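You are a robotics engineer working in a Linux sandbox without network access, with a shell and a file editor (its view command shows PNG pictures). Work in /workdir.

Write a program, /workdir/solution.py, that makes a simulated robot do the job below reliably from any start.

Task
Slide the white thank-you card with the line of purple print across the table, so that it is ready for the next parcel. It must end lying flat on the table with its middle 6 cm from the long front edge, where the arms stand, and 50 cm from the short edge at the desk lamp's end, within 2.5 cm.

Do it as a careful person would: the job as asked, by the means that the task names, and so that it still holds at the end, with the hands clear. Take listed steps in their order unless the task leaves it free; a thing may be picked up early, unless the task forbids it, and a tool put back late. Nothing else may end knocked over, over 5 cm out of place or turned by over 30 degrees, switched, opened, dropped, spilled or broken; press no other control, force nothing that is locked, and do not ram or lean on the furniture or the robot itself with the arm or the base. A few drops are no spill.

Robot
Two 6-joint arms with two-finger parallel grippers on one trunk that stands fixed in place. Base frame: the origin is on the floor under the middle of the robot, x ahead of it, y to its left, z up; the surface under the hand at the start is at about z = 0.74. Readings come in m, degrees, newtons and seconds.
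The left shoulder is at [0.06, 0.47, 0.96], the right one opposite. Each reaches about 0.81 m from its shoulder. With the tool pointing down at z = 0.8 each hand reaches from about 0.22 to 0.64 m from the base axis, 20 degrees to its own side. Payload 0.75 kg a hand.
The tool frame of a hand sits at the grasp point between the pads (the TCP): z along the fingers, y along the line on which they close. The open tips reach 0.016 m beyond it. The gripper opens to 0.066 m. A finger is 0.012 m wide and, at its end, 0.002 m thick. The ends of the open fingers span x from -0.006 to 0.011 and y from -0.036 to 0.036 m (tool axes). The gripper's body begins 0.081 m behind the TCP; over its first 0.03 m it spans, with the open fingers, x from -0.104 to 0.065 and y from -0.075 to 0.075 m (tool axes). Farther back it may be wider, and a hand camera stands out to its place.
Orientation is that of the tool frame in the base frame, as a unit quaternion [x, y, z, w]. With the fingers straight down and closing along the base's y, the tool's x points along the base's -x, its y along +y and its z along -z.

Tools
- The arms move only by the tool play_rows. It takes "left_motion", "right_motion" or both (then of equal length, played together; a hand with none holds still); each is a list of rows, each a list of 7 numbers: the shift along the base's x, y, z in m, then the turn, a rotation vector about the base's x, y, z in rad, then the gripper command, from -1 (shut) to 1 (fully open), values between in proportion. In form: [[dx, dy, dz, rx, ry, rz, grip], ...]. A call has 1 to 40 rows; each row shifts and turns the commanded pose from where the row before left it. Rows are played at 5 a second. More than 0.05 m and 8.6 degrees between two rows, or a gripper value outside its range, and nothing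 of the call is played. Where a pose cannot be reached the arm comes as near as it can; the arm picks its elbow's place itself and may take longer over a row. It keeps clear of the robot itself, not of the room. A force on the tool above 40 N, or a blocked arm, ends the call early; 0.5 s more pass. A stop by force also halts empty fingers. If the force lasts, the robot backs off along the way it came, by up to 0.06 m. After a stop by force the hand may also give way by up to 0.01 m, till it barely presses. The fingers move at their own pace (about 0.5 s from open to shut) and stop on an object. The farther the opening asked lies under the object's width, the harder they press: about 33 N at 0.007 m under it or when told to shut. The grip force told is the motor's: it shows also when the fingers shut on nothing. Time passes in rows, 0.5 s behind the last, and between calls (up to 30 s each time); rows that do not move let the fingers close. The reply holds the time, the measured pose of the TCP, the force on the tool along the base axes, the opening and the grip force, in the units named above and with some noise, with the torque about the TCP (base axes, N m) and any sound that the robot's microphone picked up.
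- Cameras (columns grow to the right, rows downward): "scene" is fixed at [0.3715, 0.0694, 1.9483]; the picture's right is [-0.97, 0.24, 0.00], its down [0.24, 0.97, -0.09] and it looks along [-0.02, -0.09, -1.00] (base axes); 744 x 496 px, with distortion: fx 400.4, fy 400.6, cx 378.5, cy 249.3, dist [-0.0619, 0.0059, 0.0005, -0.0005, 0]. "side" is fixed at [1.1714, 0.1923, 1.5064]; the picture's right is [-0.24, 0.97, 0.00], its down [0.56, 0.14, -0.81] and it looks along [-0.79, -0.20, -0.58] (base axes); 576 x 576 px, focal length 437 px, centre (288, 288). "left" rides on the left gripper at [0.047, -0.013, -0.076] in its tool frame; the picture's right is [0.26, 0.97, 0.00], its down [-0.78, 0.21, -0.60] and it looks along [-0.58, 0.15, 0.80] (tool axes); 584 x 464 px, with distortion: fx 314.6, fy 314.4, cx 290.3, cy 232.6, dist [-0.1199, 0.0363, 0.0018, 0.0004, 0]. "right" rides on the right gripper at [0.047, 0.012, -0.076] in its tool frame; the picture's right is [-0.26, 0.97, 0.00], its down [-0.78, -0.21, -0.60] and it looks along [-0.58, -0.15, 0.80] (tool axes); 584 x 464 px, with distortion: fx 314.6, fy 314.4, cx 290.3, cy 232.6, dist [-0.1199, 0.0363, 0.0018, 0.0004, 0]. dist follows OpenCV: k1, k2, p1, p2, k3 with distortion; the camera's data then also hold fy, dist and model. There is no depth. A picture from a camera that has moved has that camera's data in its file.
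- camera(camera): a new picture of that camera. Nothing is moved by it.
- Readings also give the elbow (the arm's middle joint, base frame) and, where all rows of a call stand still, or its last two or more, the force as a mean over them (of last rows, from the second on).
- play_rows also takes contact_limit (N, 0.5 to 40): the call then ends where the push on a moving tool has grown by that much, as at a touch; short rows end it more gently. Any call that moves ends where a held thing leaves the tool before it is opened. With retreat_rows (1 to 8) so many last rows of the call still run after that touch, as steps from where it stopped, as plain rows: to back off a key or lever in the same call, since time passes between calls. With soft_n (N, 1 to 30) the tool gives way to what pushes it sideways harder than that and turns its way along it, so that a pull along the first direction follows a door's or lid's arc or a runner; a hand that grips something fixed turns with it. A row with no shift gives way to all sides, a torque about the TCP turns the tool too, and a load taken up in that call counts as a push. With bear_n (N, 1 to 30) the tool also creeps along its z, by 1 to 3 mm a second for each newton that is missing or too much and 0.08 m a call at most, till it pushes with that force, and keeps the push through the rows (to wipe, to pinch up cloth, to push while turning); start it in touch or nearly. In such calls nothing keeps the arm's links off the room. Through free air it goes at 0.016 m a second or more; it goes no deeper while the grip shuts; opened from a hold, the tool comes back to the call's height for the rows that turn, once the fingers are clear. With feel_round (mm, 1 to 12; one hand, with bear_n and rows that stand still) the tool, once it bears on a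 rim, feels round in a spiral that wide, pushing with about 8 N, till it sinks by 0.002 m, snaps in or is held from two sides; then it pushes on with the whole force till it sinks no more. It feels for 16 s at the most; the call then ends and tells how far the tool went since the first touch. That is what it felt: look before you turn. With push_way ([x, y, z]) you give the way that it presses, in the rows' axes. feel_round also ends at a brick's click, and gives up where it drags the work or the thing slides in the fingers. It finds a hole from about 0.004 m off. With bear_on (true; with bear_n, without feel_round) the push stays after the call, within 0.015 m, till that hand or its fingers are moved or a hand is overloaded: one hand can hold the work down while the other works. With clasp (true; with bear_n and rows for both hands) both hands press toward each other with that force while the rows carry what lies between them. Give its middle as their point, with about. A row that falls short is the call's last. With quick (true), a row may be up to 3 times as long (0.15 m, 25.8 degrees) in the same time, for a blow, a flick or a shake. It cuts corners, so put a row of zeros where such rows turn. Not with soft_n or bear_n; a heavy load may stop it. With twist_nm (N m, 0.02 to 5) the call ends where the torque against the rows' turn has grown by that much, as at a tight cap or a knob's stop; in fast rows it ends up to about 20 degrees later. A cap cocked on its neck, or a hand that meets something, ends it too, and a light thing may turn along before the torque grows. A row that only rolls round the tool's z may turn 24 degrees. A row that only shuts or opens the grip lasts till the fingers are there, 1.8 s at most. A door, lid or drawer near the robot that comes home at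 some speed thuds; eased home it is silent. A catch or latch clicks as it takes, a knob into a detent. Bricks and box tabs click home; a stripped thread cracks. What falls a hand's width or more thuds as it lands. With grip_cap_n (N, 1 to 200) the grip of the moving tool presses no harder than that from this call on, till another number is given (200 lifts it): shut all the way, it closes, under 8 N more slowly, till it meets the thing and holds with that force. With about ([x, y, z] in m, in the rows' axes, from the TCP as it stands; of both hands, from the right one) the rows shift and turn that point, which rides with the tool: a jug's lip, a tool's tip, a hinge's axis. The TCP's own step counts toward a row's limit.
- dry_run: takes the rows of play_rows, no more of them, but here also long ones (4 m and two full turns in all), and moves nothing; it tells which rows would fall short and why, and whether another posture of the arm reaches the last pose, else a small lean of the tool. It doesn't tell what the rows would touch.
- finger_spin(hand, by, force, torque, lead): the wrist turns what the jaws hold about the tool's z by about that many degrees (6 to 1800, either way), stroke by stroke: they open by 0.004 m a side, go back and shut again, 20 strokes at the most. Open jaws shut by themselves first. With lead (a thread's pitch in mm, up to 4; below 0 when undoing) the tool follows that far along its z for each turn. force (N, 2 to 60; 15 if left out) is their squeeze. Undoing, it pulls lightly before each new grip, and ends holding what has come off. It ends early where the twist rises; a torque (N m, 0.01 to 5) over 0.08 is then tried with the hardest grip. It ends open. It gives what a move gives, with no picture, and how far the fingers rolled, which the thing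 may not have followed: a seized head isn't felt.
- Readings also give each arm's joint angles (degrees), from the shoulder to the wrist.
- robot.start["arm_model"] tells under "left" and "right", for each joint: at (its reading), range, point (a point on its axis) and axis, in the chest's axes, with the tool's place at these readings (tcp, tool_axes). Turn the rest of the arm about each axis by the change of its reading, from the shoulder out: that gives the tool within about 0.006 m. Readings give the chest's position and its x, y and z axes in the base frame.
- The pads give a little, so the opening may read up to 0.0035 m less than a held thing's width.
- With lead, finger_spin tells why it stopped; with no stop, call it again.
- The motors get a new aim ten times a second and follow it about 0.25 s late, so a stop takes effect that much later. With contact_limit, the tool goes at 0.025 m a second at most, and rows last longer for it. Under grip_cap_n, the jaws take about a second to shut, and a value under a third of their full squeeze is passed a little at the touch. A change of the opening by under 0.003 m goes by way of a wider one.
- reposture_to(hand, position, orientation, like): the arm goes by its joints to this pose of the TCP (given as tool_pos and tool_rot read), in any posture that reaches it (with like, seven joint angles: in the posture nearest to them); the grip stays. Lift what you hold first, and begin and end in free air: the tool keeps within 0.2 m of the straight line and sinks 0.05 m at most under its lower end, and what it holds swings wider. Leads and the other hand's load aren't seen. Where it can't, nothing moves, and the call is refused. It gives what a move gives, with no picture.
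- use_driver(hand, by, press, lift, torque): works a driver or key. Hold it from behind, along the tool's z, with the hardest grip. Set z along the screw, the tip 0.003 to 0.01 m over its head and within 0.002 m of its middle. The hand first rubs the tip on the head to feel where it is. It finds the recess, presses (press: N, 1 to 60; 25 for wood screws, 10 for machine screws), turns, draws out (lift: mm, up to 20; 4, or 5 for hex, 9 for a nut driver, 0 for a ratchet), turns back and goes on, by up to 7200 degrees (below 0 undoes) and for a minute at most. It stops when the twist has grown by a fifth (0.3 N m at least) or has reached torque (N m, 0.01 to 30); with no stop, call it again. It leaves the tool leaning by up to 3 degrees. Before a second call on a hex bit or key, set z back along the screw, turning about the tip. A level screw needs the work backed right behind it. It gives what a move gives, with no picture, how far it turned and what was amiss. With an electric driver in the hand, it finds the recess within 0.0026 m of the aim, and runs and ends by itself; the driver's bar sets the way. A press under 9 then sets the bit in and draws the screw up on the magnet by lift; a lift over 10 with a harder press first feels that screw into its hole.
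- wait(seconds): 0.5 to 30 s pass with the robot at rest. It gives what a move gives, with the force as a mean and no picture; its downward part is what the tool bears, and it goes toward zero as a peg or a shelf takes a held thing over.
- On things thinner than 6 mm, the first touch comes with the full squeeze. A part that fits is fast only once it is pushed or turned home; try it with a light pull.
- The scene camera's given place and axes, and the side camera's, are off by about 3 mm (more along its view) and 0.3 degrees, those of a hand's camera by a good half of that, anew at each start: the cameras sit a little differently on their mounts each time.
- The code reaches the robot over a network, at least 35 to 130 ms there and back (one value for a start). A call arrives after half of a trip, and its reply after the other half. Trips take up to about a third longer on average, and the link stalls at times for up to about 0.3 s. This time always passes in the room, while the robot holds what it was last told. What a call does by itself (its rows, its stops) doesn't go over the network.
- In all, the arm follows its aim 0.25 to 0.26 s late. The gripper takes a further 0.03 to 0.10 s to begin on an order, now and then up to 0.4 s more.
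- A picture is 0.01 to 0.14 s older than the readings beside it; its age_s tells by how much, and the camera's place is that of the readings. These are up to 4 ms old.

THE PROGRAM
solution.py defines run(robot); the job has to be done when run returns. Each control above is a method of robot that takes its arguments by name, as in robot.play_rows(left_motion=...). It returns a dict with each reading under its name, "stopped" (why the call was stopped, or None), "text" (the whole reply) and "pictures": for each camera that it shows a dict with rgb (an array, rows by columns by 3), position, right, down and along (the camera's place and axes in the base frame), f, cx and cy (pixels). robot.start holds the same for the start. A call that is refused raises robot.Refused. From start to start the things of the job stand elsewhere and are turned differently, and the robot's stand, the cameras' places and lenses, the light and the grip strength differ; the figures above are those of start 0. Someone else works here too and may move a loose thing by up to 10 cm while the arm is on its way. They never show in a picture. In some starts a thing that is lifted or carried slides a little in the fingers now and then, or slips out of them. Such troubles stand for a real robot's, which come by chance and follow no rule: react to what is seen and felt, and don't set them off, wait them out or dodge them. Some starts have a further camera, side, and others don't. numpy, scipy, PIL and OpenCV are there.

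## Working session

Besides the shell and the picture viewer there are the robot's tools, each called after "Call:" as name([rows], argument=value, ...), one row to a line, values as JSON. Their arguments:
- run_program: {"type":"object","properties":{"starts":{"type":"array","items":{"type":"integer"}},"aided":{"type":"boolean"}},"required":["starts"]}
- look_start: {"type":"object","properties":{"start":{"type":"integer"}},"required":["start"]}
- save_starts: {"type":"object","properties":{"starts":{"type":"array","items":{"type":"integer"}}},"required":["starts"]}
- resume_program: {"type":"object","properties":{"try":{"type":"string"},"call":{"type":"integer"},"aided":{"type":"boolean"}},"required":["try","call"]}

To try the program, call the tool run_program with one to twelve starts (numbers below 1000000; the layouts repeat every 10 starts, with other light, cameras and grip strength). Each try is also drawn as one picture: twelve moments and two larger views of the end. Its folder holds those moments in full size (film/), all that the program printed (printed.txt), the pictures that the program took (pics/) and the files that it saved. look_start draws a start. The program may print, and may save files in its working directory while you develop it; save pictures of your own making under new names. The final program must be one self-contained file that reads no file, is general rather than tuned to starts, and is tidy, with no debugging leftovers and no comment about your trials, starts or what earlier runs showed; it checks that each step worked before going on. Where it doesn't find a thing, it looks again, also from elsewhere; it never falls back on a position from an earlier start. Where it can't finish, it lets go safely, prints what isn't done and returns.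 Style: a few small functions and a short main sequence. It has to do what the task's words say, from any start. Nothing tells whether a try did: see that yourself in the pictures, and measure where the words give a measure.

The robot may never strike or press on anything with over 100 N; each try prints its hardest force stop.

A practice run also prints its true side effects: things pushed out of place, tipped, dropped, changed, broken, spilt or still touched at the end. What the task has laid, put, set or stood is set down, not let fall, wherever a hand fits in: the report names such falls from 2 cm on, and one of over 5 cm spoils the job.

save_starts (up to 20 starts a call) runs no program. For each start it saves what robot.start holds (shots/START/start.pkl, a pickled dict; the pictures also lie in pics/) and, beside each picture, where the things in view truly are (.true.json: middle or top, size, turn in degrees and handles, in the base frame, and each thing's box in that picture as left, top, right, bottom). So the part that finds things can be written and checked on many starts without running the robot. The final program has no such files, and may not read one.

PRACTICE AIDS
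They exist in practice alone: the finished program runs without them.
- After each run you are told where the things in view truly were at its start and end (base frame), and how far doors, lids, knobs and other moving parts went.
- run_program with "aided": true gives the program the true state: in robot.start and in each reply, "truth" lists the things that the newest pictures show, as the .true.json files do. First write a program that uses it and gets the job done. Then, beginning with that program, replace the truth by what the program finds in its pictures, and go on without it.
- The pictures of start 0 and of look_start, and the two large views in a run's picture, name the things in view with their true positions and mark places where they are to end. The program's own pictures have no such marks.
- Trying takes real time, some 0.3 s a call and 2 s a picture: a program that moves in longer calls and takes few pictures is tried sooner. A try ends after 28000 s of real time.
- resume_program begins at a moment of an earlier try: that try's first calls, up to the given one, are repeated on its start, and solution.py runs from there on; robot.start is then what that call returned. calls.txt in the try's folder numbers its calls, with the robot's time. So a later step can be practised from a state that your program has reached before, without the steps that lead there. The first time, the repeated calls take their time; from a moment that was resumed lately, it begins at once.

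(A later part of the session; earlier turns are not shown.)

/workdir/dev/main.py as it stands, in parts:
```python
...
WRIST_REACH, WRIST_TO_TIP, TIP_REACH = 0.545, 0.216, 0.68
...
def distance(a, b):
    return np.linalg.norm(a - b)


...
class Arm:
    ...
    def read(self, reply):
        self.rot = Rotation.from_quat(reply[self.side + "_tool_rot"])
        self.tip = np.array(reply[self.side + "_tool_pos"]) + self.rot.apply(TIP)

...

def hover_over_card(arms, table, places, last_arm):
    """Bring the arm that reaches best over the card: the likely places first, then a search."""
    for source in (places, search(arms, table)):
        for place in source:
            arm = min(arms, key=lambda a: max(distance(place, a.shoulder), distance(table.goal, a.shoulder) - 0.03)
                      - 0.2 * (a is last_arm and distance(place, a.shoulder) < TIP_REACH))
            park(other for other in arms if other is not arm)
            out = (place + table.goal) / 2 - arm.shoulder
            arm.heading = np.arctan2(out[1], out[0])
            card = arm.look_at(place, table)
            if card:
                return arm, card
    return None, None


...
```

Call:
run_program(starts=[810,811,812,813,814,815,816,817,818,819])

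```text
start 810: the program ran to its end; ended at 49 s after 42 calls; force stops 0; side effects: none; picture: runs/012_start810/film.png
truly, at the start (base frame, m): order card middle [0.357, 0.093, 0.74], turned -90.0 degrees; front strip top [0.435, 0.0, 0.74], turned -90.0 degrees; ghost charm middle [0.591, -0.235, 0.741], turned -72.0 degrees; spider charm middle [0.589, -0.045, 0.741], turned -102.0 degrees; candle charm middle [0.644, -0.241, 0.741], turned -120.0 degrees; moon charm middle [0.597, 0.003, 0.741], turned -110.0 degrees; key of the turntable middle [0.605, -0.35, 0.757], slid to -0.0 (shut 0.0, open 0.002); printed pumpkin middle [0.605, 0.18, 0.767], turned -90.0 degrees; rose charm middle [0.585, 0.055, 0.741], turned -50.0 degrees; rubber stamp middle [0.69, -0.09, 0.779], turned -90.0 degrees; bat charm middle [0.591, 0.102, 0.741], turned -80.0 degrees; marker pen cap middle [0.647, 0.002, 0.749], turned 4.0 degrees; postal scale tare button middle [0.614, 0.295, 0.759], slid to -0.0 (shut 0.0, open 0.002); small ghost figurine middle [0.649, 0.237, 0.769], turned -78.0 degrees; ink pad middle [0.719, -0.208, 0.747], turned -90.0 degrees; marker pen middle [0.643, 0.056, 0.749], turned 4.0 degrees
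truly, at the end (base frame, m): order card middle [0.362, -0.067, 0.74], turned -91.0 degrees; front strip top [0.435, 0.0, 0.74], turned -90.0 degrees; power key of the postal scale middle [0.614, 0.405, 0.759], slid to -0.0 (shut 0.0, open 0.002); postal scale tare button middle [0.614, 0.295, 0.759], slid to -0.0 (shut 0.0, open 0.002); ghost charm middle [0.591, -0.235, 0.741], turned -72.0 degrees; key of the turntable middle [0.605, -0.35, 0.757], slid to -0.0 (shut 0.0, open 0.002); small coffin box lid middle [0.635, 0.511, 0.772], turned -90.0 degrees; small coffin box middle [0.635, 0.511, 0.755], turned -90.0 degrees
truly, parts that move: key of the turntable slides from 0 (shut) to 2 (open) mm: -0 at the start, -0 to -0 on the way, -0 at the end; postal scale tare button slides from 0 (shut) to 2 (open) mm: -0 at the start, -0 to -0 on the way, -0 at the end; turntable plate turns from 0 (shut) to 360 (open) degrees: -0 at the start, -0 to -0 on the way, -0 at the end; power key of the postal scale slides from 0 (shut) to 2 (open) mm: -0 at the start, -0 to -0 on the way, -0 at the end
DBG ['scene'] [0.361 0.092] [ 0.006 -0.158]
DBG ['scene'] [ 0.367 -0.   ] [ 0.    -0.066]
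DBG ['scene'] [ 0.365 -0.066] [ 0.002 -0.   ]
Done: the card lies at its goal and the hands are clear.

start 811: the program ran to its end; ended at 26 s after 20 calls; force stops 0; side effects: none; picture: runs/012_start811/film.png
truly, at the start (base frame, m): order card middle [0.519, -0.039, 0.74], turned -90.0 degrees; front strip top [0.435, -0.05, 0.74], turned -90.0 degrees; ghost charm middle [0.591, -0.285, 0.741], turned -72.0 degrees; key of the turntable middle [0.605, -0.4, 0.757], slid to -0.0 (shut 0.0, open 0.002); candle charm middle [0.644, -0.291, 0.741], turned -120.0 degrees; spider charm middle [0.589, -0.094, 0.741], turned -102.0 degrees; rubber stamp middle [0.69, -0.14, 0.779], turned -90.0 degrees; turntable plate middle [0.7, -0.4, 0.771], turned to -0.0 degrees (shut 0.0, open 360.0); ink pad middle [0.719, -0.258, 0.747], turned -90.0 degrees; display turntable middle [0.683, -0.4, 0.753], turned -90.0 degrees; moon charm middle [0.597, -0.047, 0.741], turned -110.0 degrees; rose charm middle [0.585, 0.005, 0.741], turned -50.0 degrees; bat charm middle [0.591, 0.053, 0.741], turned -80.0 degrees; marker pen cap middle [0.647, -0.048, 0.749], turned 4.0 degrees; printed pumpkin middle [0.605, 0.13, 0.767], turned -90.0 degrees; small ghost figurine middle [0.784, -0.172, 0.769], turned -115.0 degrees
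truly, at the end (base frame, m): order card middle [0.36, -0.113, 0.74], turned -89.0 degrees; front strip top [0.435, -0.05, 0.74], turned -90.0 degrees; power key of the postal scale middle [0.614, 0.355, 0.759], slid to -0.0 (shut 0.0, open 0.002); ghost charm middle [0.591, -0.285, 0.741], turned -72.0 degrees; small coffin box lid middle [0.635, 0.461, 0.772], turned -90.0 degrees; key of the turntable middle [0.605, -0.4, 0.757], slid to -0.0 (shut 0.0, open 0.002); small coffin box middle [0.635, 0.461, 0.755], turned -90.0 degrees; postal scale tare button middle [0.614, 0.245, 0.759], slid to -0.0 (shut 0.0, open 0.002)
truly, parts that move: key of the turntable slides from 0 (shut) to 2 (open) mm: -0 at the start, -0 to -0 on the way, -0 at the end; turntable plate turns from 0 (shut) to 360 (open) degrees: -0 at the start, -0 to -0 on the way, -0 at the end; ink pad lid turns from 0 (shut) to 180 (open) degrees: 180 at the start, 180 to 180 on the way, 180 at the end; power key of the postal scale slides from 0 (shut) to 2 (open) mm: -0 at the start, -0 to -0 on the way, -0 at the end; postal scale tare button slides from 0 (shut) to 2 (open) mm: -0 at the start, -0 to -0 on the way, -0 at the end; print key of the label printer slides from 0 (shut) to 2 (open) mm: -0 at the start, -0 to -0 on the way, -0 at the end; right dust flap of the large white mailer box turns from 0 (shut) to 200 (open) degrees: 125 at the start, 125 to 125 on the way, 125 at the end
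DBG ['scene'] [ 0.523 -0.033] [-0.164 -0.079]
DBG ['scene'] [ 0.363 -0.107] [-0.004 -0.005]
Done: the card lies at its goal and the hands are clear.

start 812: the program ran to its end; ended at 49 s after 41 calls; force stops 0; side effects: none; picture: runs/012_start812/film.png
truly, at the start (base frame, m): order card middle [0.494, -0.057, 0.74], turned -90.0 degrees; front strip top [0.485, -0.05, 0.74], turned -90.0 degrees; ghost charm middle [0.641, -0.285, 0.741], turned -72.0 degrees; key of the turntable middle [0.655, -0.4, 0.757], slid to -0.0 (shut 0.0, open 0.002); candle charm middle [0.694, -0.291, 0.741], turned -120.0 degrees; spider charm middle [0.639, -0.094, 0.741], turned -102.0 degrees; rubber stamp middle [0.74, -0.14, 0.779], turned -90.0 degrees; turntable plate middle [0.75, -0.4, 0.771], turned to -0.0 degrees (shut 0.0, open 360.0); ink pad middle [0.769, -0.258, 0.747], turned -90.0 degrees; display turntable middle [0.733, -0.4, 0.753], turned -90.0 degrees; moon charm middle [0.647, -0.047, 0.741], turned -110.0 degrees; marker pen cap middle [0.697, -0.048, 0.749], turned 4.0 degrees; rose charm middle [0.635, 0.005, 0.741], turned -50.0 degrees; bat charm middle [0.641, 0.053, 0.741], turned -80.0 degrees; printed pumpkin middle [0.655, 0.13, 0.767], turned -90.0 degrees; small ghost figurine middle [0.834, -0.172, 0.769], turned -115.0 degrees
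truly, at the end (base frame, m): order card middle [0.404, -0.112, 0.74], turned -90.0 degrees; front strip top [0.485, -0.05, 0.74], turned -90.0 degrees
truly, parts that move: key of the turntable slides from 0 (shut) to 2 (open) mm: -0 at the start, -0 to -0 on the way, -0 at the end; turntable plate turns from 0 (shut) to 360 (open) degrees: -0 at the start, -0 to -0 on the way, -0 at the end; ink pad lid turns from 0 (shut) to 180 (open) degrees: 180 at the start, 180 to 180 on the way, 180 at the end; power key of the postal scale slides from 0 (shut) to 2 (open) mm: -0 at the start, -0 to -0 on the way, -0 at the end; print key of the label printer slides from 0 (shut) to 2 (open) mm: -0 at the start, -0 to -0 on the way, -0 at the end
DBG ['scene'] [ 0.492 -0.052] [-0.088 -0.056]
DBG ['scene'] [ 0.506 -0.112] [-0.102  0.004]
DBG ['scene'] [ 0.402 -0.106] [ 0.002 -0.002]
Done: the card lies at its goal and the hands are clear.

start 813: the program ran to its end; ended at 50 s after 41 calls; force stops 0; side effects: none; picture: runs/012_start813/film.png
truly, at the start (base frame, m): order card middle [0.515, 0.063, 0.74], turned -90.0 degrees; front strip top [0.485, 0.0, 0.74], turned -90.0 degrees; printed pumpkin middle [0.655, 0.18, 0.767], turned -90.0 degrees; postal scale tare button middle [0.664, 0.295, 0.759], slid to -0.0 (shut 0.0, open 0.002); bat charm middle [0.641, 0.102, 0.741], turned -80.0 degrees; small ghost figurine middle [0.699, 0.237, 0.769], turned -78.0 degrees; rose charm middle [0.635, 0.055, 0.741], turned -50.0 degrees; ghost charm middle [0.641, -0.235, 0.741], turned -72.0 degrees; power key of the postal scale middle [0.664, 0.405, 0.759], slid to -0.0 (shut 0.0, open 0.002); spider charm middle [0.639, -0.045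, 0.741], turned -102.0 degrees; marker pen middle [0.693, 0.056, 0.749], turned 4.0 degrees; moon charm middle [0.647, 0.003, 0.741], turned -110.0 degrees; broken-off print support middle [0.754, 0.19, 0.749], turned -90.0 degrees; scrap tin middle [0.77, 0.19, 0.765], turned -90.0 degrees; key of the turntable middle [0.655, -0.35, 0.757], slid to -0.0 (shut 0.0, open 0.002); candle charm middle [0.694, -0.241, 0.741], turned -120.0 degrees
truly, at the end (base frame, m): order card middle [0.419, -0.059, 0.74], turned -89.0 degrees; front strip top [0.485, 0.0, 0.74], turned -90.0 degrees; power key of the postal scale middle [0.664, 0.405, 0.759], slid to -0.0 (shut 0.0, open 0.002)
truly, parts that move: postal scale tare button slides from 0 (shut) to 2 (open) mm: -0 at the start, -0 to -0 on the way, -0 at the end; power key of the postal scale slides from 0 (shut) to 2 (open) mm: -0 at the start, -0 to -0 on the way, -0 at the end; key of the turntable slides from 0 (shut) to 2 (open) mm: -0 at the start, -0 to -0 on the way, -0 at the end
DBG ['scene'] [0.511 0.065] [-0.106 -0.128]
DBG ['scene'] [0.479 0.115] [-0.074 -0.178]
DBG ['scene'] [ 0.413 -0.059] [-0.008 -0.004]
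Done: the card lies at its goal and the hands are clear.

start 814: the program ran to its end; ended at 51 s after 40 calls; force stops 0; side effects: none; picture: runs/012_start814/film.png
truly, at the start (base frame, m): order card middle [0.511, 0.063, 0.74], turned -90.0 degrees; front strip top [0.435, 0.0, 0.74], turned -90.0 degrees; ghost charm middle [0.591, -0.235, 0.741], turned -72.0 degrees; spider charm middle [0.589, -0.045, 0.741], turned -102.0 degrees; printed pumpkin middle [0.605, 0.18, 0.767], turned -90.0 degrees; candle charm middle [0.644, -0.241, 0.741], turned -120.0 degrees; moon charm middle [0.597, 0.003, 0.741], turned -110.0 degrees; key of the turntable middle [0.605, -0.35, 0.757], slid to -0.0 (shut 0.0, open 0.002); bat charm middle [0.591, 0.102, 0.741], turned -80.0 degrees; rose charm middle [0.585, 0.055, 0.741], turned -50.0 degrees; rubber stamp middle [0.69, -0.09, 0.779], turned -90.0 degrees; postal scale tare button middle [0.614, 0.295, 0.759], slid to -0.0 (shut 0.0, open 0.002); marker pen cap middle [0.647, 0.002, 0.749], turned 4.0 degrees; small ghost figurine middle [0.649, 0.237, 0.769], turned -78.0 degrees; marker pen middle [0.643, 0.056, 0.749], turned 4.0 degrees; ink pad middle [0.719, -0.208, 0.747], turned -90.0 degrees
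truly, at the end (base frame, m): order card middle [0.361, -0.067, 0.74], turned -91.0 degrees; front strip top [0.435, 0.0, 0.74], turned -90.0 degrees; power key of the postal scale middle [0.614, 0.405, 0.759], slid to -0.0 (shut 0.0, open 0.002); ghost charm middle [0.591, -0.235, 0.741], turned -72.0 degrees; key of the turntable middle [0.605, -0.35, 0.757], slid to -0.0 (shut 0.0, open 0.002); postal scale tare button middle [0.614, 0.295, 0.759], slid to -0.0 (shut 0.0, open 0.002); small coffin box lid middle [0.635, 0.511, 0.772], turned -90.0 degrees; small coffin box middle [0.635, 0.511, 0.755], turned -90.0 degrees
truly, parts that move: key of the turntable slides from 0 (shut) to 2 (open) mm: -0 at the start, -0 to -0 on the way, -0 at the end; postal scale tare button slides from 0 (shut) to 2 (open) mm: -0 at the start, -0 to -0 on the way, -0 at the end; turntable plate turns from 0 (shut) to 360 (open) degrees: -0 at the start, -0 to -0 on the way, -0 at the end; power key of the postal scale slides from 0 (shut) to 2 (open) mm: -0 at the start, -0 to -0 on the way, -0 at the end
DBG ['scene'] [0.517 0.066] [-0.148 -0.129]
DBG ['scene'] [ 0.381 -0.056] [-0.012 -0.007]
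DBG ['scene'] [ 0.367 -0.064] [0.002 0.001]
Done: the card lies at its goal and the hands are clear.

start 815: the program ran to its end; ended at 68 s after 57 calls; force stops 0; side effects: none; picture: runs/012_start815/film.png
truly, at the start (base frame, m): order card middle [0.394, 0.104, 0.74], turned -90.0 degrees; front strip top [0.435, 0.0, 0.74], turned -90.0 degrees; printed pumpkin middle [0.605, 0.18, 0.767], turned -90.0 degrees; bat charm middle [0.591, 0.102, 0.741], turned -80.0 degrees; rose charm middle [0.585, 0.055, 0.741], turned -50.0 degrees; ghost charm middle [0.591, -0.235, 0.741], turned -72.0 degrees; postal scale tare button middle [0.614, 0.295, 0.759], slid to -0.0 (shut 0.0, open 0.002); small ghost figurine middle [0.649, 0.237, 0.769], turned -78.0 degrees; moon charm middle [0.597, 0.003, 0.741], turned -110.0 degrees; spider charm middle [0.589, -0.045, 0.741], turned -102.0 degrees; marker pen middle [0.643, 0.056, 0.749], turned 4.0 degrees; candle charm middle [0.644, -0.241, 0.741], turned -120.0 degrees; key of the turntable middle [0.605, -0.35, 0.757], slid to -0.0 (shut 0.0, open 0.002); marker pen cap middle [0.647, 0.002, 0.749], turned 4.0 degrees; rubber stamp middle [0.69, -0.09, 0.779], turned -90.0 degrees; power key of the postal scale middle [0.614, 0.405, 0.759], slid to -0.0 (shut 0.0, open 0.002)
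truly, at the end (base frame, m): order card middle [0.361, -0.068, 0.74], turned -90.0 degrees; front strip top [0.435, 0.0, 0.74], turned -90.0 degrees; power key of the postal scale middle [0.614, 0.405, 0.759], slid to -0.0 (shut 0.0, open 0.002); postal scale tare button middle [0.614, 0.295, 0.759], slid to -0.0 (shut 0.0, open 0.002); ghost charm middle [0.591, -0.235, 0.741], turned -72.0 degrees; key of the turntable middle [0.605, -0.35, 0.757], slid to -0.0 (shut 0.0, open 0.002); small coffin box lid middle [0.635, 0.511, 0.772], turned -90.0 degrees; small coffin box middle [0.635, 0.511, 0.755], turned -90.0 degrees
truly, parts that move: postal scale tare button slides from 0 (shut) to 2 (open) mm: -0 at the start, -0 to -0 on the way, -0 at the end; key of the turntable slides from 0 (shut) to 2 (open) mm: -0 at the start, -0 to -0 on the way, -0 at the end; power key of the postal scale slides from 0 (shut) to 2 (open) mm: -0 at the start, -0 to -0 on the way, -0 at the end; turntable plate turns from 0 (shut) to 360 (open) degrees: -0 at the start, -0 to -0 on the way, -0 at the end
DBG ['scene'] [0.398 0.102] [-0.044 -0.173]
DBG ['scene'] [0.39  0.004] [-0.036 -0.075]
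DBG ['scene'] [ 0.342 -0.068] [ 0.012 -0.003]
DBG ['scene'] [ 0.362 -0.072] [-0.008  0.001]
Done: the card lies at its goal and the hands are clear.

start 816: the program ran to its end; ended at 27 s after 22 calls; force stops 0; side effects: none; picture: runs/012_start816/film.png
truly, at the start (base frame, m): order card middle [0.457, 0.032, 0.74], turned -90.0 degrees; front strip top [0.435, 0.05, 0.74], turned -90.0 degrees; ghost charm middle [0.591, -0.185, 0.741], turned -72.0 degrees; key of the turntable middle [0.605, -0.3, 0.757], slid to -0.0 (shut 0.0, open 0.002); candle charm middle [0.644, -0.191, 0.741], turned -120.0 degrees; spider charm middle [0.589, 0.005, 0.741], turned -102.0 degrees; moon charm middle [0.597, 0.053, 0.741], turned -110.0 degrees; rubber stamp middle [0.69, -0.04, 0.779], turned -90.0 degrees; turntable plate middle [0.7, -0.3, 0.771], turned to -0.0 degrees (shut 0.0, open 360.0); ink pad middle [0.719, -0.158, 0.747], turned -90.0 degrees; rose charm middle [0.585, 0.105, 0.741], turned -50.0 degrees; marker pen cap middle [0.647, 0.052, 0.749], turned 4.0 degrees; display turntable middle [0.682, -0.3, 0.753], turned -90.0 degrees; bat charm middle [0.591, 0.152, 0.741], turned -80.0 degrees; printed pumpkin middle [0.605, 0.23, 0.767], turned -90.0 degrees; marker pen middle [0.643, 0.106, 0.749], turned 4.0 degrees
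truly, at the end (base frame, m): order card middle [0.361, -0.018, 0.74], turned -90.0 degrees; front strip top [0.435, 0.05, 0.74], turned -90.0 degrees; postal scale tare button middle [0.614, 0.345, 0.759], slid to -0.0 (shut 0.0, open 0.002); power key of the postal scale middle [0.614, 0.455, 0.759], slid to -0.0 (shut 0.0, open 0.002); key of the turntable middle [0.605, -0.3, 0.757], slid to -0.0 (shut 0.0, open 0.002); ghost charm middle [0.591, -0.185, 0.741], turned -72.0 degrees; printed pumpkin middle [0.605, 0.23, 0.767], turned -90.0 degrees; small coffin box lid middle [0.635, 0.561, 0.772], turned -90.0 degrees; small ghost figurine middle [0.649, 0.287, 0.769], turned -78.0 degrees
truly, parts that move: key of the turntable slides from 0 (shut) to 2 (open) mm: -0 at the start, -0 to -0 on the way, -0 at the end; turntable plate turns from 0 (shut) to 360 (open) degrees: -0 at the start, -0 to -0 on the way, -0 at the end; postal scale tare button slides from 0 (shut) to 2 (open) mm: -0 at the start, -0 to -0 on the way, -0 at the end; power key of the postal scale slides from 0 (shut) to 2 (open) mm: -0 at the start, -0 to -0 on the way, -0 at the end
DBG ['scene'] [0.455 0.037] [-0.094 -0.049]
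DBG ['scene'] [ 0.359 -0.015] [0.002 0.003]
Done: the card lies at its goal and the hands are clear.

start 817: the program ran to its end; ended at 26 s after 22 calls; force stops 0; side effects: none; picture: runs/012_start817/film.png
truly, at the start (base frame, m): order card middle [0.564, -0.047, 0.74], turned -90.0 degrees; front strip top [0.535, -0.05, 0.74], turned -90.0 degrees; ghost charm middle [0.691, -0.285, 0.741], turned -72.0 degrees; key of the turntable middle [0.705, -0.4, 0.757], slid to -0.0 (shut 0.0, open 0.002); spider charm middle [0.689, -0.095, 0.741], turned -102.0 degrees; candle charm middle [0.744, -0.291, 0.741], turned -120.0 degrees; moon charm middle [0.697, -0.047, 0.741], turned -110.0 degrees; rubber stamp middle [0.79, -0.14, 0.779], turned -90.0 degrees; rose charm middle [0.685, 0.005, 0.741], turned -50.0 degrees; bat charm middle [0.691, 0.052, 0.741], turned -80.0 degrees; printed pumpkin middle [0.705, 0.13, 0.767], turned -90.0 degrees; marker pen cap middle [0.747, -0.048, 0.749], turned 4.0 degrees
truly, at the end (base frame, m): order card middle [0.462, -0.112, 0.74], turned -90.0 degrees; front strip top [0.535, -0.05, 0.74], turned -90.0 degrees
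truly, parts that move: key of the turntable slides from 0 (shut) to 2 (open) mm: -0 at the start, -0 to -0 on the way, -0 at the end
DBG ['scene'] [ 0.56  -0.046] [-0.102 -0.068]
DBG ['scene'] [ 0.458 -0.11 ] [ 0.    -0.004]
Done: the card lies at its goal and the hands are clear.

start 818: the program ran to its end; ended at 29 s after 22 calls; force stops 0; side effects: none; picture: runs/012_start818/film.png
truly, at the start (base frame, m): order card middle [0.571, 0.013, 0.74], turned -90.0 degrees; front strip top [0.535, 0.05, 0.74], turned -90.0 degrees; ghost charm middle [0.691, -0.185, 0.741], turned -72.0 degrees; key of the turntable middle [0.705, -0.3, 0.757], slid to -0.0 (shut 0.0, open 0.002); candle charm middle [0.744, -0.191, 0.741], turned -120.0 degrees; spider charm middle [0.689, 0.005, 0.741], turned -102.0 degrees; rose charm middle [0.685, 0.105, 0.741], turned -50.0 degrees; moon charm middle [0.697, 0.053, 0.741], turned -110.0 degrees; turntable plate middle [0.8, -0.3, 0.771], turned to -0.0 degrees (shut 0.0, open 360.0); bat charm middle [0.691, 0.152, 0.741], turned -80.0 degrees; display turntable middle [0.782, -0.3, 0.753], turned -90.0 degrees; rubber stamp middle [0.79, -0.04, 0.779], turned -90.0 degrees
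truly, at the end (base frame, m): order card middle [0.463, -0.02, 0.74], turned -88.0 degrees; front strip top [0.535, 0.05, 0.74], turned -90.0 degrees
truly, parts that move: key of the turntable slides from 0 (shut) to 2 (open) mm: -0 at the start, -0 to -0 on the way, -0 at the end; turntable plate turns from 0 (shut) to 360 (open) degrees: -0 at the start, -0 to -0 on the way, -0 at the end; postal scale tare button slides from 0 (shut) to 2 (open) mm: -0 at the start, -0 to -0 on the way, -0 at the end
DBG ['scene'] [0.565 0.01 ] [-0.108 -0.03 ]
DBG ['scene'] [ 0.457 -0.024] [0.    0.004]
Done: the card lies at its goal and the hands are clear.

start 819: the program ran to its end; ended at 49 s after 39 calls; force stops 0; side effects: none; picture: runs/012_start819/film.png
truly, at the start (base frame, m): order card middle [0.536, 0.17, 0.74], turned -90.0 degrees; front strip top [0.485, 0.05, 0.74], turned -90.0 degrees; printed pumpkin middle [0.655, 0.23, 0.767], turned -90.0 degrees; bat charm middle [0.641, 0.152, 0.741], turned -80.0 degrees; rose charm middle [0.635, 0.105, 0.741], turned -50.0 degrees; ghost charm middle [0.641, -0.185, 0.741], turned -72.0 degrees; spider charm middle [0.639, 0.005, 0.741], turned -102.0 degrees; postal scale tare button middle [0.664, 0.345, 0.759], slid to -0.0 (shut 0.0, open 0.002); moon charm middle [0.647, 0.053, 0.741], turned -110.0 degrees; small ghost figurine middle [0.699, 0.287, 0.769], turned -78.0 degrees; marker pen middle [0.693, 0.106, 0.749], turned 4.0 degrees; candle charm middle [0.694, -0.191, 0.741], turned -120.0 degrees; key of the turntable middle [0.655, -0.3, 0.757], slid to -0.0 (shut 0.0, open 0.002); marker pen cap middle [0.697, 0.052, 0.749], turned 4.0 degrees; rubber stamp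 middle [0.74, -0.04, 0.779], turned -90.0 degrees; power key of the postal scale middle [0.664, 0.455, 0.759], slid to -0.0 (shut 0.0, open 0.002)
truly, at the end (base frame, m): order card middle [0.418, -0.011, 0.74], turned -89.0 degrees; front strip top [0.485, 0.05, 0.74], turned -90.0 degrees; postal scale tare button middle [0.664, 0.345, 0.759], slid to -0.0 (shut 0.0, open 0.002); power key of the postal scale middle [0.664, 0.455, 0.759], slid to -0.0 (shut 0.0, open 0.002)
truly, parts that move: postal scale tare button slides from 0 (shut) to 2 (open) mm: -0 at the start, -0 to -0 on the way, -0 at the end; key of the turntable slides from 0 (shut) to 2 (open) mm: -0 at the start, -0 to -0 on the way, -0 at the end; power key of the postal scale slides from 0 (shut) to 2 (open) mm: -0 at the start, -0 to -0 on the way, -0 at the end; turntable plate turns from 0 (shut) to 360 (open) degrees: -0 at the start, -0 to -0 on the way, -0 at the end
DBG ['scene'] [0.541 0.169] [-0.122 -0.184]
DBG ['scene'] [0.475 0.153] [-0.056 -0.168]
DBG ['scene'] [ 0.423 -0.011] [-0.004 -0.004]
Done: the card lies at its goal and the hands are clear.
```

```bash
cd /workdir; python3 - <<'EOF'
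s=open('dev/main.py').read()
old='''            arm = min(arms, key=lambda a: max(distance(place, a.shoulder), distance(table.goal, a.shoulder) - 0.03)
                      - 0.2 * (a is last_arm and distance(place, a.shoulder) < TIP_REACH))
'''
new='''            arm = choose_arm(arms, place, table.goal, last_arm)
'''
assert old in s
s=s.replace(old,new)
s=s.replace('''def hover_over_card(arms''','''def choose_arm(arms, place, goal, last_arm):
    """The arm used last, as long as it reaches the card; else the one with the shorter reach to card and goal."""
    if last_arm and distance(place, last_arm.shoulder) < TIP_REACH:
        return last_arm
    return min(arms, key=lambda arm: max(distance(place, arm.shoulder), distance(goal, arm.shoulder) - 0.03))


def hover_over_card(arms''')
open('dev/main.py','w').write(s)
EOF
cp dev/main.py solution.py; python3 -c "import solution"; awk 'length>120{print FNR": "length}' solution.py; grep -n "DBG\|open(\|truth\|print(" solution.py; python3 -m pyflakes solution.py 2>/dev/null; wc -l solution.py
```

```text
416:    print(f"Not done: {undone}." if undone else "Done: the card lies at its goal and the hands are clear.")
416 solution.py
```

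Call:
run_program(starts=[91370,24681,57312,80453,13794,66025,38916,47207,72538,99149])

```text
start 91370: the program ran to its end; ended at 34 s after 26 calls; force stops 0; side effects: none; picture: runs/013_start91370/film.png
truly, at the start (base frame, m): order card middle [0.357, 0.093, 0.74], turned -90.0 degrees; front strip top [0.435, 0.0, 0.74], turned -90.0 degrees; printed pumpkin middle [0.605, 0.18, 0.767], turned -90.0 degrees; bat charm middle [0.591, 0.102, 0.741], turned -80.0 degrees; postal scale tare button middle [0.614, 0.295, 0.759], slid to -0.0 (shut 0.0, open 0.002); small ghost figurine middle [0.649, 0.237, 0.769], turned -78.0 degrees; rose charm middle [0.585, 0.055, 0.741], turned -50.0 degrees; ghost charm middle [0.591, -0.235, 0.741], turned -72.0 degrees; spider charm middle [0.589, -0.045, 0.741], turned -102.0 degrees; marker pen middle [0.643, 0.056, 0.749], turned 4.0 degrees; moon charm middle [0.597, 0.003, 0.741], turned -110.0 degrees; power key of the postal scale middle [0.614, 0.405, 0.759], slid to -0.0 (shut 0.0, open 0.002); candle charm middle [0.644, -0.241, 0.741], turned -120.0 degrees; key of the turntable middle [0.605, -0.35, 0.757], slid to -0.0 (shut 0.0, open 0.002); broken-off print support middle [0.704, 0.19, 0.749], turned -90.0 degrees; scrap tin middle [0.72, 0.19, 0.765], turned -90.0 degrees
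truly, at the end (base frame, m): order card middle [0.358, -0.067, 0.74], turned -91.0 degrees; front strip top [0.435, 0.0, 0.74], turned -90.0 degrees; power key of the postal scale middle [0.614, 0.405, 0.759], slid to -0.0 (shut 0.0, open 0.002); ghost charm middle [0.591, -0.235, 0.741], turned -72.0 degrees; postal scale tare button middle [0.614, 0.295, 0.759], slid to -0.0 (shut 0.0, open 0.002); key of the turntable middle [0.605, -0.35, 0.757], slid to -0.0 (shut 0.0, open 0.002); small coffin box lid middle [0.635, 0.511, 0.772], turned -90.0 degrees; small coffin box middle [0.635, 0.511, 0.755], turned -90.0 degrees
truly, parts that move: postal scale tare button slides from 0 (shut) to 2 (open) mm: -0 at the start, -0 to -0 on the way, -0 at the end; power key of the postal scale slides from 0 (shut) to 2 (open) mm: -0 at the start, -0 to -0 on the way, -0 at the end; key of the turntable slides from 0 (shut) to 2 (open) mm: -0 at the start, -0 to -0 on the way, -0 at the end; turntable plate turns from 0 (shut) to 360 (open) degrees: -0 at the start, -0 to -0 on the way, -0 at the end
Done: the card lies at its goal and the hands are clear.

start 24681: the program ran to its end; ended at 73 s after 57 calls; force stops 0; side effects: none; picture: runs/013_start24681/film.png
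truly, at the start (base frame, m): order card middle [0.519, -0.039, 0.74], turned -90.0 degrees; front strip top [0.435, -0.05, 0.74], turned -90.0 degrees; ghost charm middle [0.591, -0.285, 0.741], turned -72.0 degrees; spider charm middle [0.589, -0.095, 0.741], turned -102.0 degrees; moon charm middle [0.597, -0.047, 0.741], turned -110.0 degrees; candle charm middle [0.644, -0.291, 0.741], turned -120.0 degrees; key of the turntable middle [0.605, -0.4, 0.757], slid to -0.0 (shut 0.0, open 0.002); rose charm middle [0.585, 0.005, 0.741], turned -50.0 degrees; rubber stamp middle [0.69, -0.14, 0.779], turned -90.0 degrees; marker pen cap middle [0.647, -0.048, 0.749], turned 4.0 degrees; printed pumpkin middle [0.605, 0.13, 0.767], turned -90.0 degrees; bat charm middle [0.591, 0.052, 0.741], turned -80.0 degrees; marker pen middle [0.643, 0.006, 0.749], turned 4.0 degrees; ink pad middle [0.719, -0.258, 0.747], turned -90.0 degrees; postal scale tare button middle [0.614, 0.245, 0.759], slid to -0.0 (shut 0.0, open 0.002); small ghost figurine middle [0.649, 0.187, 0.769], turned -78.0 degrees
truly, at the end (base frame, m): order card middle [0.363, -0.119, 0.74], turned -89.0 degrees; front strip top [0.435, -0.05, 0.74], turned -90.0 degrees; ghost charm middle [0.591, -0.285, 0.741], turned -72.0 degrees; power key of the postal scale middle [0.614, 0.355, 0.759], slid to -0.0 (shut 0.0, open 0.002); key of the turntable middle [0.605, -0.4, 0.757], slid to -0.0 (shut 0.0, open 0.002); small coffin box lid middle [0.635, 0.461, 0.772], turned -90.0 degrees; small coffin box middle [0.635, 0.461, 0.755], turned -90.0 degrees; postal scale tare button middle [0.614, 0.245, 0.759], slid to -0.0 (shut 0.0, open 0.002); right dust flap of the large white mailer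 box middle [0.637, 0.623, 0.844], turned to 125.0 degrees (shut 0.0, open 200.0)
truly, parts that move: key of the turntable slides from 0 (shut) to 2 (open) mm: -0 at the start, -0 to -0 on the way, -0 at the end; postal scale tare button slides from 0 (shut) to 2 (open) mm: -0 at the start, -0 to -0 on the way, -0 at the end; power key of the postal scale slides from 0 (shut) to 2 (open) mm: -0 at the start, -0 to -0 on the way, -0 at the end; turntable plate turns from 0 (shut) to 360 (open) degrees: -0 at the start, -0 to -0 on the way, -0 at the end; right dust flap of the large white mailer box turns from 0 (shut) to 200 (open) degrees: 125 at the start, 125 to 125 on the way, 125 at the end; print key of the label printer slides from 0 (shut) to 2 (open) mm: -0 at the start, -0 to -0 on the way, -0 at the end
Done: the card lies at its goal and the hands are clear.

start 57312: the program ran to its end; ended at 32 s after 24 calls; force stops 0; side effects: none; picture: runs/013_start57312/film.png
truly, at the start (base frame, m): order card middle [0.494, -0.057, 0.74], turned -90.0 degrees; front strip top [0.485, -0.05, 0.74], turned -90.0 degrees; bat charm middle [0.641, 0.052, 0.741], turned -80.0 degrees; rose charm middle [0.635, 0.005, 0.741], turned -50.0 degrees; printed pumpkin middle [0.655, 0.13, 0.767], turned -90.0 degrees; moon charm middle [0.647, -0.047, 0.741], turned -110.0 degrees; spider charm middle [0.639, -0.095, 0.741], turned -102.0 degrees; marker pen middle [0.693, 0.006, 0.749], turned 4.0 degrees; postal scale tare button middle [0.664, 0.245, 0.759], slid to -0.0 (shut 0.0, open 0.002); small ghost figurine middle [0.699, 0.187, 0.769], turned -78.0 degrees; ghost charm middle [0.641, -0.285, 0.741], turned -72.0 degrees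; marker pen cap middle [0.697, -0.048, 0.749], turned 4.0 degrees; broken-off print support middle [0.754, 0.14, 0.749], turned -90.0 degrees; key of the turntable middle [0.655, -0.4, 0.757], slid to -0.0 (shut 0.0, open 0.002); candle charm middle [0.694, -0.291, 0.741], turned -120.0 degrees; scrap tin middle [0.77, 0.14, 0.765], turned -90.0 degrees
truly, at the end (base frame, m): order card middle [0.412, -0.117, 0.74], turned -89.0 degrees; front strip top [0.485, -0.05, 0.74], turned -90.0 degrees; power key of the postal scale middle [0.664, 0.355, 0.759], slid to -0.0 (shut 0.0, open 0.002)
truly, parts that move: postal scale tare button slides from 0 (shut) to 2 (open) mm: -0 at the start, -0 to -0 on the way, -0 at the end; key of the turntable slides from 0 (shut) to 2 (open) mm: -0 at the start, -0 to -0 on the way, -0 at the end; power key of the postal scale slides from 0 (shut) to 2 (open) mm: -0 at the start, -0 to -0 on the way, -0 at the end
Done: the card lies at its goal and the hands are clear.

start 80453: the program ran to its end; ended at 92 s after 68 calls; force stops 0; side effects: none; picture: runs/013_start80453/film.png
truly, at the start (base frame, m): order card middle [0.515, 0.063, 0.74], turned -90.0 degrees; front strip top [0.485, 0.0, 0.74], turned -90.0 degrees; printed pumpkin middle [0.655, 0.18, 0.767], turned -90.0 degrees; postal scale tare button middle [0.664, 0.295, 0.759], slid to -0.0 (shut 0.0, open 0.002); small ghost figurine middle [0.699, 0.237, 0.769], turned -78.0 degrees; bat charm middle [0.641, 0.103, 0.741], turned -80.0 degrees; power key of the postal scale middle [0.664, 0.405, 0.759], slid to -0.0 (shut 0.0, open 0.002); rose charm middle [0.635, 0.055, 0.741], turned -50.0 degrees; ghost charm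 middle [0.641, -0.235, 0.741], turned -72.0 degrees; marker pen middle [0.693, 0.056, 0.749], turned 4.0 degrees; spider charm middle [0.639, -0.044, 0.741], turned -102.0 degrees; broken-off print support middle [0.754, 0.19, 0.749], turned -90.0 degrees; postal scale middle [0.75, 0.35, 0.749], turned -90.0 degrees; scrap tin middle [0.77, 0.19, 0.765], turned -90.0 degrees; moon charm middle [0.647, 0.003, 0.741], turned -110.0 degrees; broken-off print support middle [0.77, 0.19, 0.749], turned -90.0 degrees
truly, at the end (base frame, m): order card middle [0.406, -0.064, 0.74], turned -92.0 degrees; front strip top [0.485, 0.0, 0.74], turned -90.0 degrees
truly, parts that move: postal scale tare button slides from 0 (shut) to 2 (open) mm: -0 at the start, -0 to -0 on the way, -0 at the end; power key of the postal scale slides from 0 (shut) to 2 (open) mm: -0 at the start, -0 to -0 on the way, -0 at the end; key of the turntable slides from 0 (shut) to 2 (open) mm: -0 at the start, -0 to -0 on the way, -0 at the end; turntable plate turns from 0 (shut) to 360 (open) degrees: -0 at the start, -0 to -0 on the way, -0 at the end
Done: the card lies at its goal and the hands are clear.

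start 13794: the program ran to its end; ended at 55 s after 41 calls; force stops 0; side effects: none; picture: runs/013_start13794/film.png
truly, at the start (base frame, m): order card middle [0.511, 0.063, 0.74], turned -90.0 degrees; front strip top [0.435, 0.0, 0.74], turned -90.0 degrees; printed pumpkin middle [0.605, 0.18, 0.767], turned -90.0 degrees; ghost charm middle [0.591, -0.235, 0.741], turned -72.0 degrees; bat charm middle [0.591, 0.102, 0.741], turned -80.0 degrees; rose charm middle [0.585, 0.055, 0.741], turned -50.0 degrees; spider charm middle [0.589, -0.045, 0.741], turned -102.0 degrees; postal scale tare button middle [0.614, 0.295, 0.759], slid to -0.0 (shut 0.0, open 0.002); small ghost figurine middle [0.649, 0.237, 0.769], turned -78.0 degrees; candle charm middle [0.644, -0.241, 0.741], turned -120.0 degrees; moon charm middle [0.597, 0.003, 0.741], turned -110.0 degrees; key of the turntable middle [0.605, -0.35, 0.757], slid to -0.0 (shut 0.0, open 0.002); marker pen middle [0.643, 0.056, 0.749], turned 4.0 degrees; rubber stamp middle [0.69, -0.09, 0.779], turned -90.0 degrees; marker pen cap middle [0.647, 0.002, 0.749], turned 4.0 degrees; broken-off print support middle [0.704, 0.19, 0.749], turned -90.0 degrees
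truly, at the end (base frame, m): order card middle [0.36, -0.074, 0.74], turned -90.0 degrees; front strip top [0.435, 0.0, 0.74], turned -90.0 degrees; power key of the postal scale middle [0.614, 0.405, 0.759], slid to -0.0 (shut 0.0, open 0.002); ghost charm middle [0.591, -0.235, 0.741], turned -72.0 degrees; key of the turntable middle [0.605, -0.35, 0.757], slid to -0.0 (shut 0.0, open 0.002); postal scale tare button middle [0.614, 0.295, 0.759], slid to -0.0 (shut 0.0, open 0.002); small coffin box lid middle [0.635, 0.511, 0.772], turned -90.0 degrees; small coffin box middle [0.635, 0.511, 0.755], turned -90.0 degrees
truly, parts that move: postal scale tare button slides from 0 (shut) to 2 (open) mm: -0 at the start, -0 to -0 on the way, -0 at the end; key of the turntable slides from 0 (shut) to 2 (open) mm: -0 at the start, -0 to -0 on the way, -0 at the end; turntable plate turns from 0 (shut) to 360 (open) degrees: -0 at the start, -0 to -0 on the way, -0 at the end; power key of the postal scale slides from 0 (shut) to 2 (open) mm: -0 at the start, -0 to -0 on the way, -0 at the end
Done: the card lies at its goal and the hands are clear.

start 66025: the program ran to its end; ended at 34 s after 26 calls; force stops 0; side effects: none; picture: runs/013_start66025/film.png
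truly, at the start (base frame, m): order card middle [0.394, 0.104, 0.74], turned -90.0 degrees; front strip top [0.435, 0.0, 0.74], turned -90.0 degrees; printed pumpkin middle [0.605, 0.18, 0.767], turned -90.0 degrees; ghost charm middle [0.591, -0.235, 0.741], turned -72.0 degrees; postal scale tare button middle [0.614, 0.295, 0.759], slid to -0.0 (shut 0.0, open 0.002); bat charm middle [0.591, 0.102, 0.741], turned -80.0 degrees; small ghost figurine middle [0.649, 0.237, 0.769], turned -78.0 degrees; rose charm middle [0.585, 0.055, 0.741], turned -50.0 degrees; key of the turntable middle [0.605, -0.35, 0.757], slid to -0.0 (shut 0.0, open 0.002); spider charm middle [0.589, -0.045, 0.741], turned -102.0 degrees; candle charm middle [0.644, -0.241, 0.741], turned -120.0 degrees; power key of the postal scale middle [0.614, 0.405, 0.759], slid to -0.0 (shut 0.0, open 0.002); marker pen middle [0.643, 0.056, 0.749], turned 4.0 degrees; moon charm middle [0.597, 0.003, 0.741], turned -110.0 degrees; broken-off print support middle [0.704, 0.19, 0.749], turned -90.0 degrees; rubber stamp middle [0.69, -0.09, 0.779], turned -90.0 degrees
truly, at the end (base frame, m): order card middle [0.363, -0.068, 0.74], turned -89.0 degrees; front strip top [0.435, 0.0, 0.74], turned -90.0 degrees; power key of the postal scale middle [0.614, 0.405, 0.759], slid to -0.0 (shut 0.0, open 0.002); ghost charm middle [0.591, -0.235, 0.741], turned -72.0 degrees; key of the turntable middle [0.605, -0.35, 0.757], slid to -0.0 (shut 0.0, open 0.002); postal scale tare button middle [0.614, 0.295, 0.759], slid to -0.0 (shut 0.0, open 0.002); small coffin box lid middle [0.635, 0.511, 0.772], turned -90.0 degrees; small coffin box middle [0.635, 0.511, 0.755], turned -90.0 degrees
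truly, parts that move: postal scale tare button slides from 0 (shut) to 2 (open) mm: -0 at the start, -0 to -0 on the way, -0 at the end; key of the turntable slides from 0 (shut) to 2 (open) mm: -0 at the start, -0 to -0 on the way, -0 at the end; power key of the postal scale slides from 0 (shut) to 2 (open) mm: -0 at the start, -0 to -0 on the way, -0 at the end; turntable plate turns from 0 (shut) to 360 (open) degrees: -0 at the start, -0 to -0 on the way, -0 at the end
Done: the card lies at its goal and the hands are clear.

start 38916: the program ran to its end; ended at 31 s after 24 calls; force stops 0; side effects: none; picture: runs/013_start38916/film.png
truly, at the start (base frame, m): order card middle [0.457, 0.032, 0.74], turned -90.0 degrees; front strip top [0.435, 0.05, 0.74], turned -90.0 degrees; bat charm middle [0.591, 0.152, 0.741], turned -80.0 degrees; printed pumpkin middle [0.605, 0.23, 0.767], turned -90.0 degrees; rose charm middle [0.585, 0.105, 0.741], turned -50.0 degrees; moon charm middle [0.597, 0.053, 0.741], turned -110.0 degrees; marker pen middle [0.643, 0.106, 0.749], turned 4.0 degrees; postal scale tare button middle [0.614, 0.345, 0.759], slid to -0.0 (shut 0.0, open 0.002); spider charm middle [0.589, 0.005, 0.741], turned -102.0 degrees; small ghost figurine middle [0.649, 0.287, 0.769], turned -78.0 degrees; marker pen cap middle [0.647, 0.052, 0.749], turned 4.0 degrees; ghost charm middle [0.591, -0.185, 0.741], turned -72.0 degrees; broken-off print support middle [0.704, 0.24, 0.749], turned -90.0 degrees; scrap tin middle [0.72, 0.24, 0.765], turned -90.0 degrees; broken-off print support middle [0.72, 0.24, 0.749], turned -90.0 degrees; key of the turntable middle [0.605, -0.3, 0.757], slid to -0.0 (shut 0.0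, open 0.002)
truly, at the end (base frame, m): order card middle [0.362, -0.015, 0.74], turned -90.0 degrees; front strip top [0.435, 0.05, 0.74], turned -90.0 degrees; postal scale tare button middle [0.614, 0.345, 0.759], slid to -0.0 (shut 0.0, open 0.002); power key of the postal scale middle [0.614, 0.455, 0.759], slid to -0.0 (shut 0.0, open 0.002); key of the turntable middle [0.605, -0.3, 0.757], slid to -0.0 (shut 0.0, open 0.002); ghost charm middle [0.591, -0.185, 0.741], turned -72.0 degrees; printed pumpkin middle [0.605, 0.23, 0.767], turned -90.0 degrees; small coffin box lid middle [0.635, 0.561, 0.772], turned -90.0 degrees; small ghost figurine middle [0.649, 0.287, 0.769], turned -78.0 degrees
truly, parts that move: postal scale tare button slides from 0 (shut) to 2 (open) mm: -0 at the start, -0 to -0 on the way, -0 at the end; key of the turntable slides from 0 (shut) to 2 (open) mm: -0 at the start, -0 to -0 on the way, -0 at the end; power key of the postal scale slides from 0 (shut) to 2 (open) mm: -0 at the start, -0 to -0 on the way, -0 at the end
Done: the card lies at its goal and the hands are clear.

start 47207: the program ran to its end; ended at 52 s after 41 calls; force stops 0; side effects: none; picture: runs/013_start47207/film.png
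truly, at the start (base frame, m): order card middle [0.564, -0.047, 0.74], turned -90.0 degrees; front strip top [0.535, -0.05, 0.74], turned -90.0 degrees; ghost charm middle [0.691, -0.285, 0.741], turned -72.0 degrees; key of the turntable middle [0.705, -0.4, 0.757], slid to -0.0 (shut 0.0, open 0.002); spider charm middle [0.689, -0.094, 0.741], turned -102.0 degrees; rose charm middle [0.685, 0.005, 0.741], turned -50.0 degrees; bat charm middle [0.691, 0.053, 0.741], turned -80.0 degrees; printed pumpkin middle [0.705, 0.13, 0.767], turned -90.0 degrees; candle charm middle [0.744, -0.291, 0.741], turned -120.0 degrees; moon charm middle [0.697, -0.047, 0.741], turned -110.0 degrees
truly, at the end (base frame, m): order card middle [0.464, -0.119, 0.74], turned -90.0 degrees; front strip top [0.535, -0.05, 0.74], turned -90.0 degrees
truly, parts that move: key of the turntable slides from 0 (shut) to 2 (open) mm: -0 at the start, -0 to -0 on the way, -0 at the end; postal scale tare button slides from 0 (shut) to 2 (open) mm: -0 at the start, -0 to -0 on the way, -0 at the end
Done: the card lies at its goal and the hands are clear.

start 72538: the program ran to its end; ended at 33 s after 25 calls; force stops 0; side effects: none; picture: runs/013_start72538/film.png
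truly, at the start (base frame, m): order card middle [0.571, 0.013, 0.74], turned -90.0 degrees; front strip top [0.535, 0.05, 0.74], turned -90.0 degrees; bat charm middle [0.691, 0.152, 0.741], turned -80.0 degrees; printed pumpkin middle [0.705, 0.23, 0.767], turned -90.0 degrees; rose charm middle [0.685, 0.105, 0.741], turned -50.0 degrees; moon charm middle [0.697, 0.053, 0.741], turned -110.0 degrees; postal scale tare button middle [0.714, 0.345, 0.759], slid to -0.0 (shut 0.0, open 0.002); ghost charm middle [0.691, -0.185, 0.741], turned -72.0 degrees; marker pen middle [0.743, 0.106, 0.749], turned 4.0 degrees; spider charm middle [0.689, 0.005, 0.741], turned -102.0 degrees; small ghost figurine middle [0.749, 0.287, 0.769], turned -78.0 degrees; marker pen cap middle [0.747, 0.052, 0.749], turned 4.0 degrees; key of the turntable middle [0.705, -0.3, 0.757], slid to -0.0 (shut 0.0, open 0.002); candle charm middle [0.744, -0.191, 0.741], turned -120.0 degrees; broken-off print support middle [0.804, 0.24, 0.749], turned -90.0 degrees; power key of the postal scale middle [0.714, 0.455, 0.759], slid to -0.0 (shut 0.0, open 0.002)
truly, at the end (base frame, m): order card middle [0.465, -0.021, 0.74], turned -89.0 degrees; front strip top [0.535, 0.05, 0.74], turned -90.0 degrees
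truly, parts that move: postal scale tare button slides from 0 (shut) to 2 (open) mm: -0 at the start, -0 to -0 on the way, -0 at the end; key of the turntable slides from 0 (shut) to 2 (open) mm: -0 at the start, -0 to -0 on the way, -0 at the end; power key of the postal scale slides from 0 (shut) to 2 (open) mm: -0 at the start, -0 to -0 on the way, -0 at the end
Done: the card lies at its goal and the hands are clear.

start 99149: the program ran to its end; ended at 34 s after 25 calls; force stops 0; side effects: none; picture: runs/013_start99149/film.png
truly, at the start (base frame, m): order card middle [0.536, 0.17, 0.74], turned -90.0 degrees; front strip top [0.485, 0.05, 0.74], turned -90.0 degrees; ghost charm middle [0.641, -0.185, 0.741], turned -72.0 degrees; spider charm middle [0.639, 0.005, 0.741], turned -102.0 degrees; moon charm middle [0.647, 0.053, 0.741], turned -110.0 degrees; candle charm middle [0.694, -0.191, 0.741], turned -120.0 degrees; key of the turntable middle [0.655, -0.3, 0.757], slid to -0.0 (shut 0.0, open 0.002); rose charm middle [0.635, 0.105, 0.741], turned -50.0 degrees; printed pumpkin middle [0.655, 0.23, 0.767], turned -90.0 degrees; bat charm middle [0.641, 0.152, 0.741], turned -80.0 degrees; rubber stamp middle [0.74, -0.04, 0.779], turned -90.0 degrees; marker pen cap middle [0.697, 0.052, 0.749], turned 4.0 degrees; postal scale tare button middle [0.664, 0.345, 0.759], slid to -0.0 (shut 0.0, open 0.002); small ghost figurine middle [0.699, 0.287, 0.769], turned -78.0 degrees; ink pad middle [0.769, -0.158, 0.747], turned -90.0 degrees; marker pen middle [0.693, 0.106, 0.749], turned 4.0 degrees
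truly, at the end (base frame, m): order card middle [0.417, -0.012, 0.74], turned -91.0 degrees; front strip top [0.485, 0.05, 0.74], turned -90.0 degrees; postal scale tare button middle [0.664, 0.345, 0.759], slid to -0.0 (shut 0.0, open 0.002); power key of the postal scale middle [0.664, 0.455, 0.759], slid to -0.0 (shut 0.0, open 0.002)
truly, parts that move: key of the turntable slides from 0 (shut) to 2 (open) mm: -0 at the start, -0 to -0 on the way, -0 at the end; postal scale tare button slides from 0 (shut) to 2 (open) mm: -0 at the start, -0 to -0 on the way, -0 at the end; turntable plate turns from 0 (shut) to 360 (open) degrees: -0 at the start, -0 to -0 on the way, -0 at the end; power key of the postal scale slides from 0 (shut) to 2 (open) mm: -0 at the start, -0 to -0 on the way, -0 at the end
Done: the card lies at its goal and the hands are clear.
```

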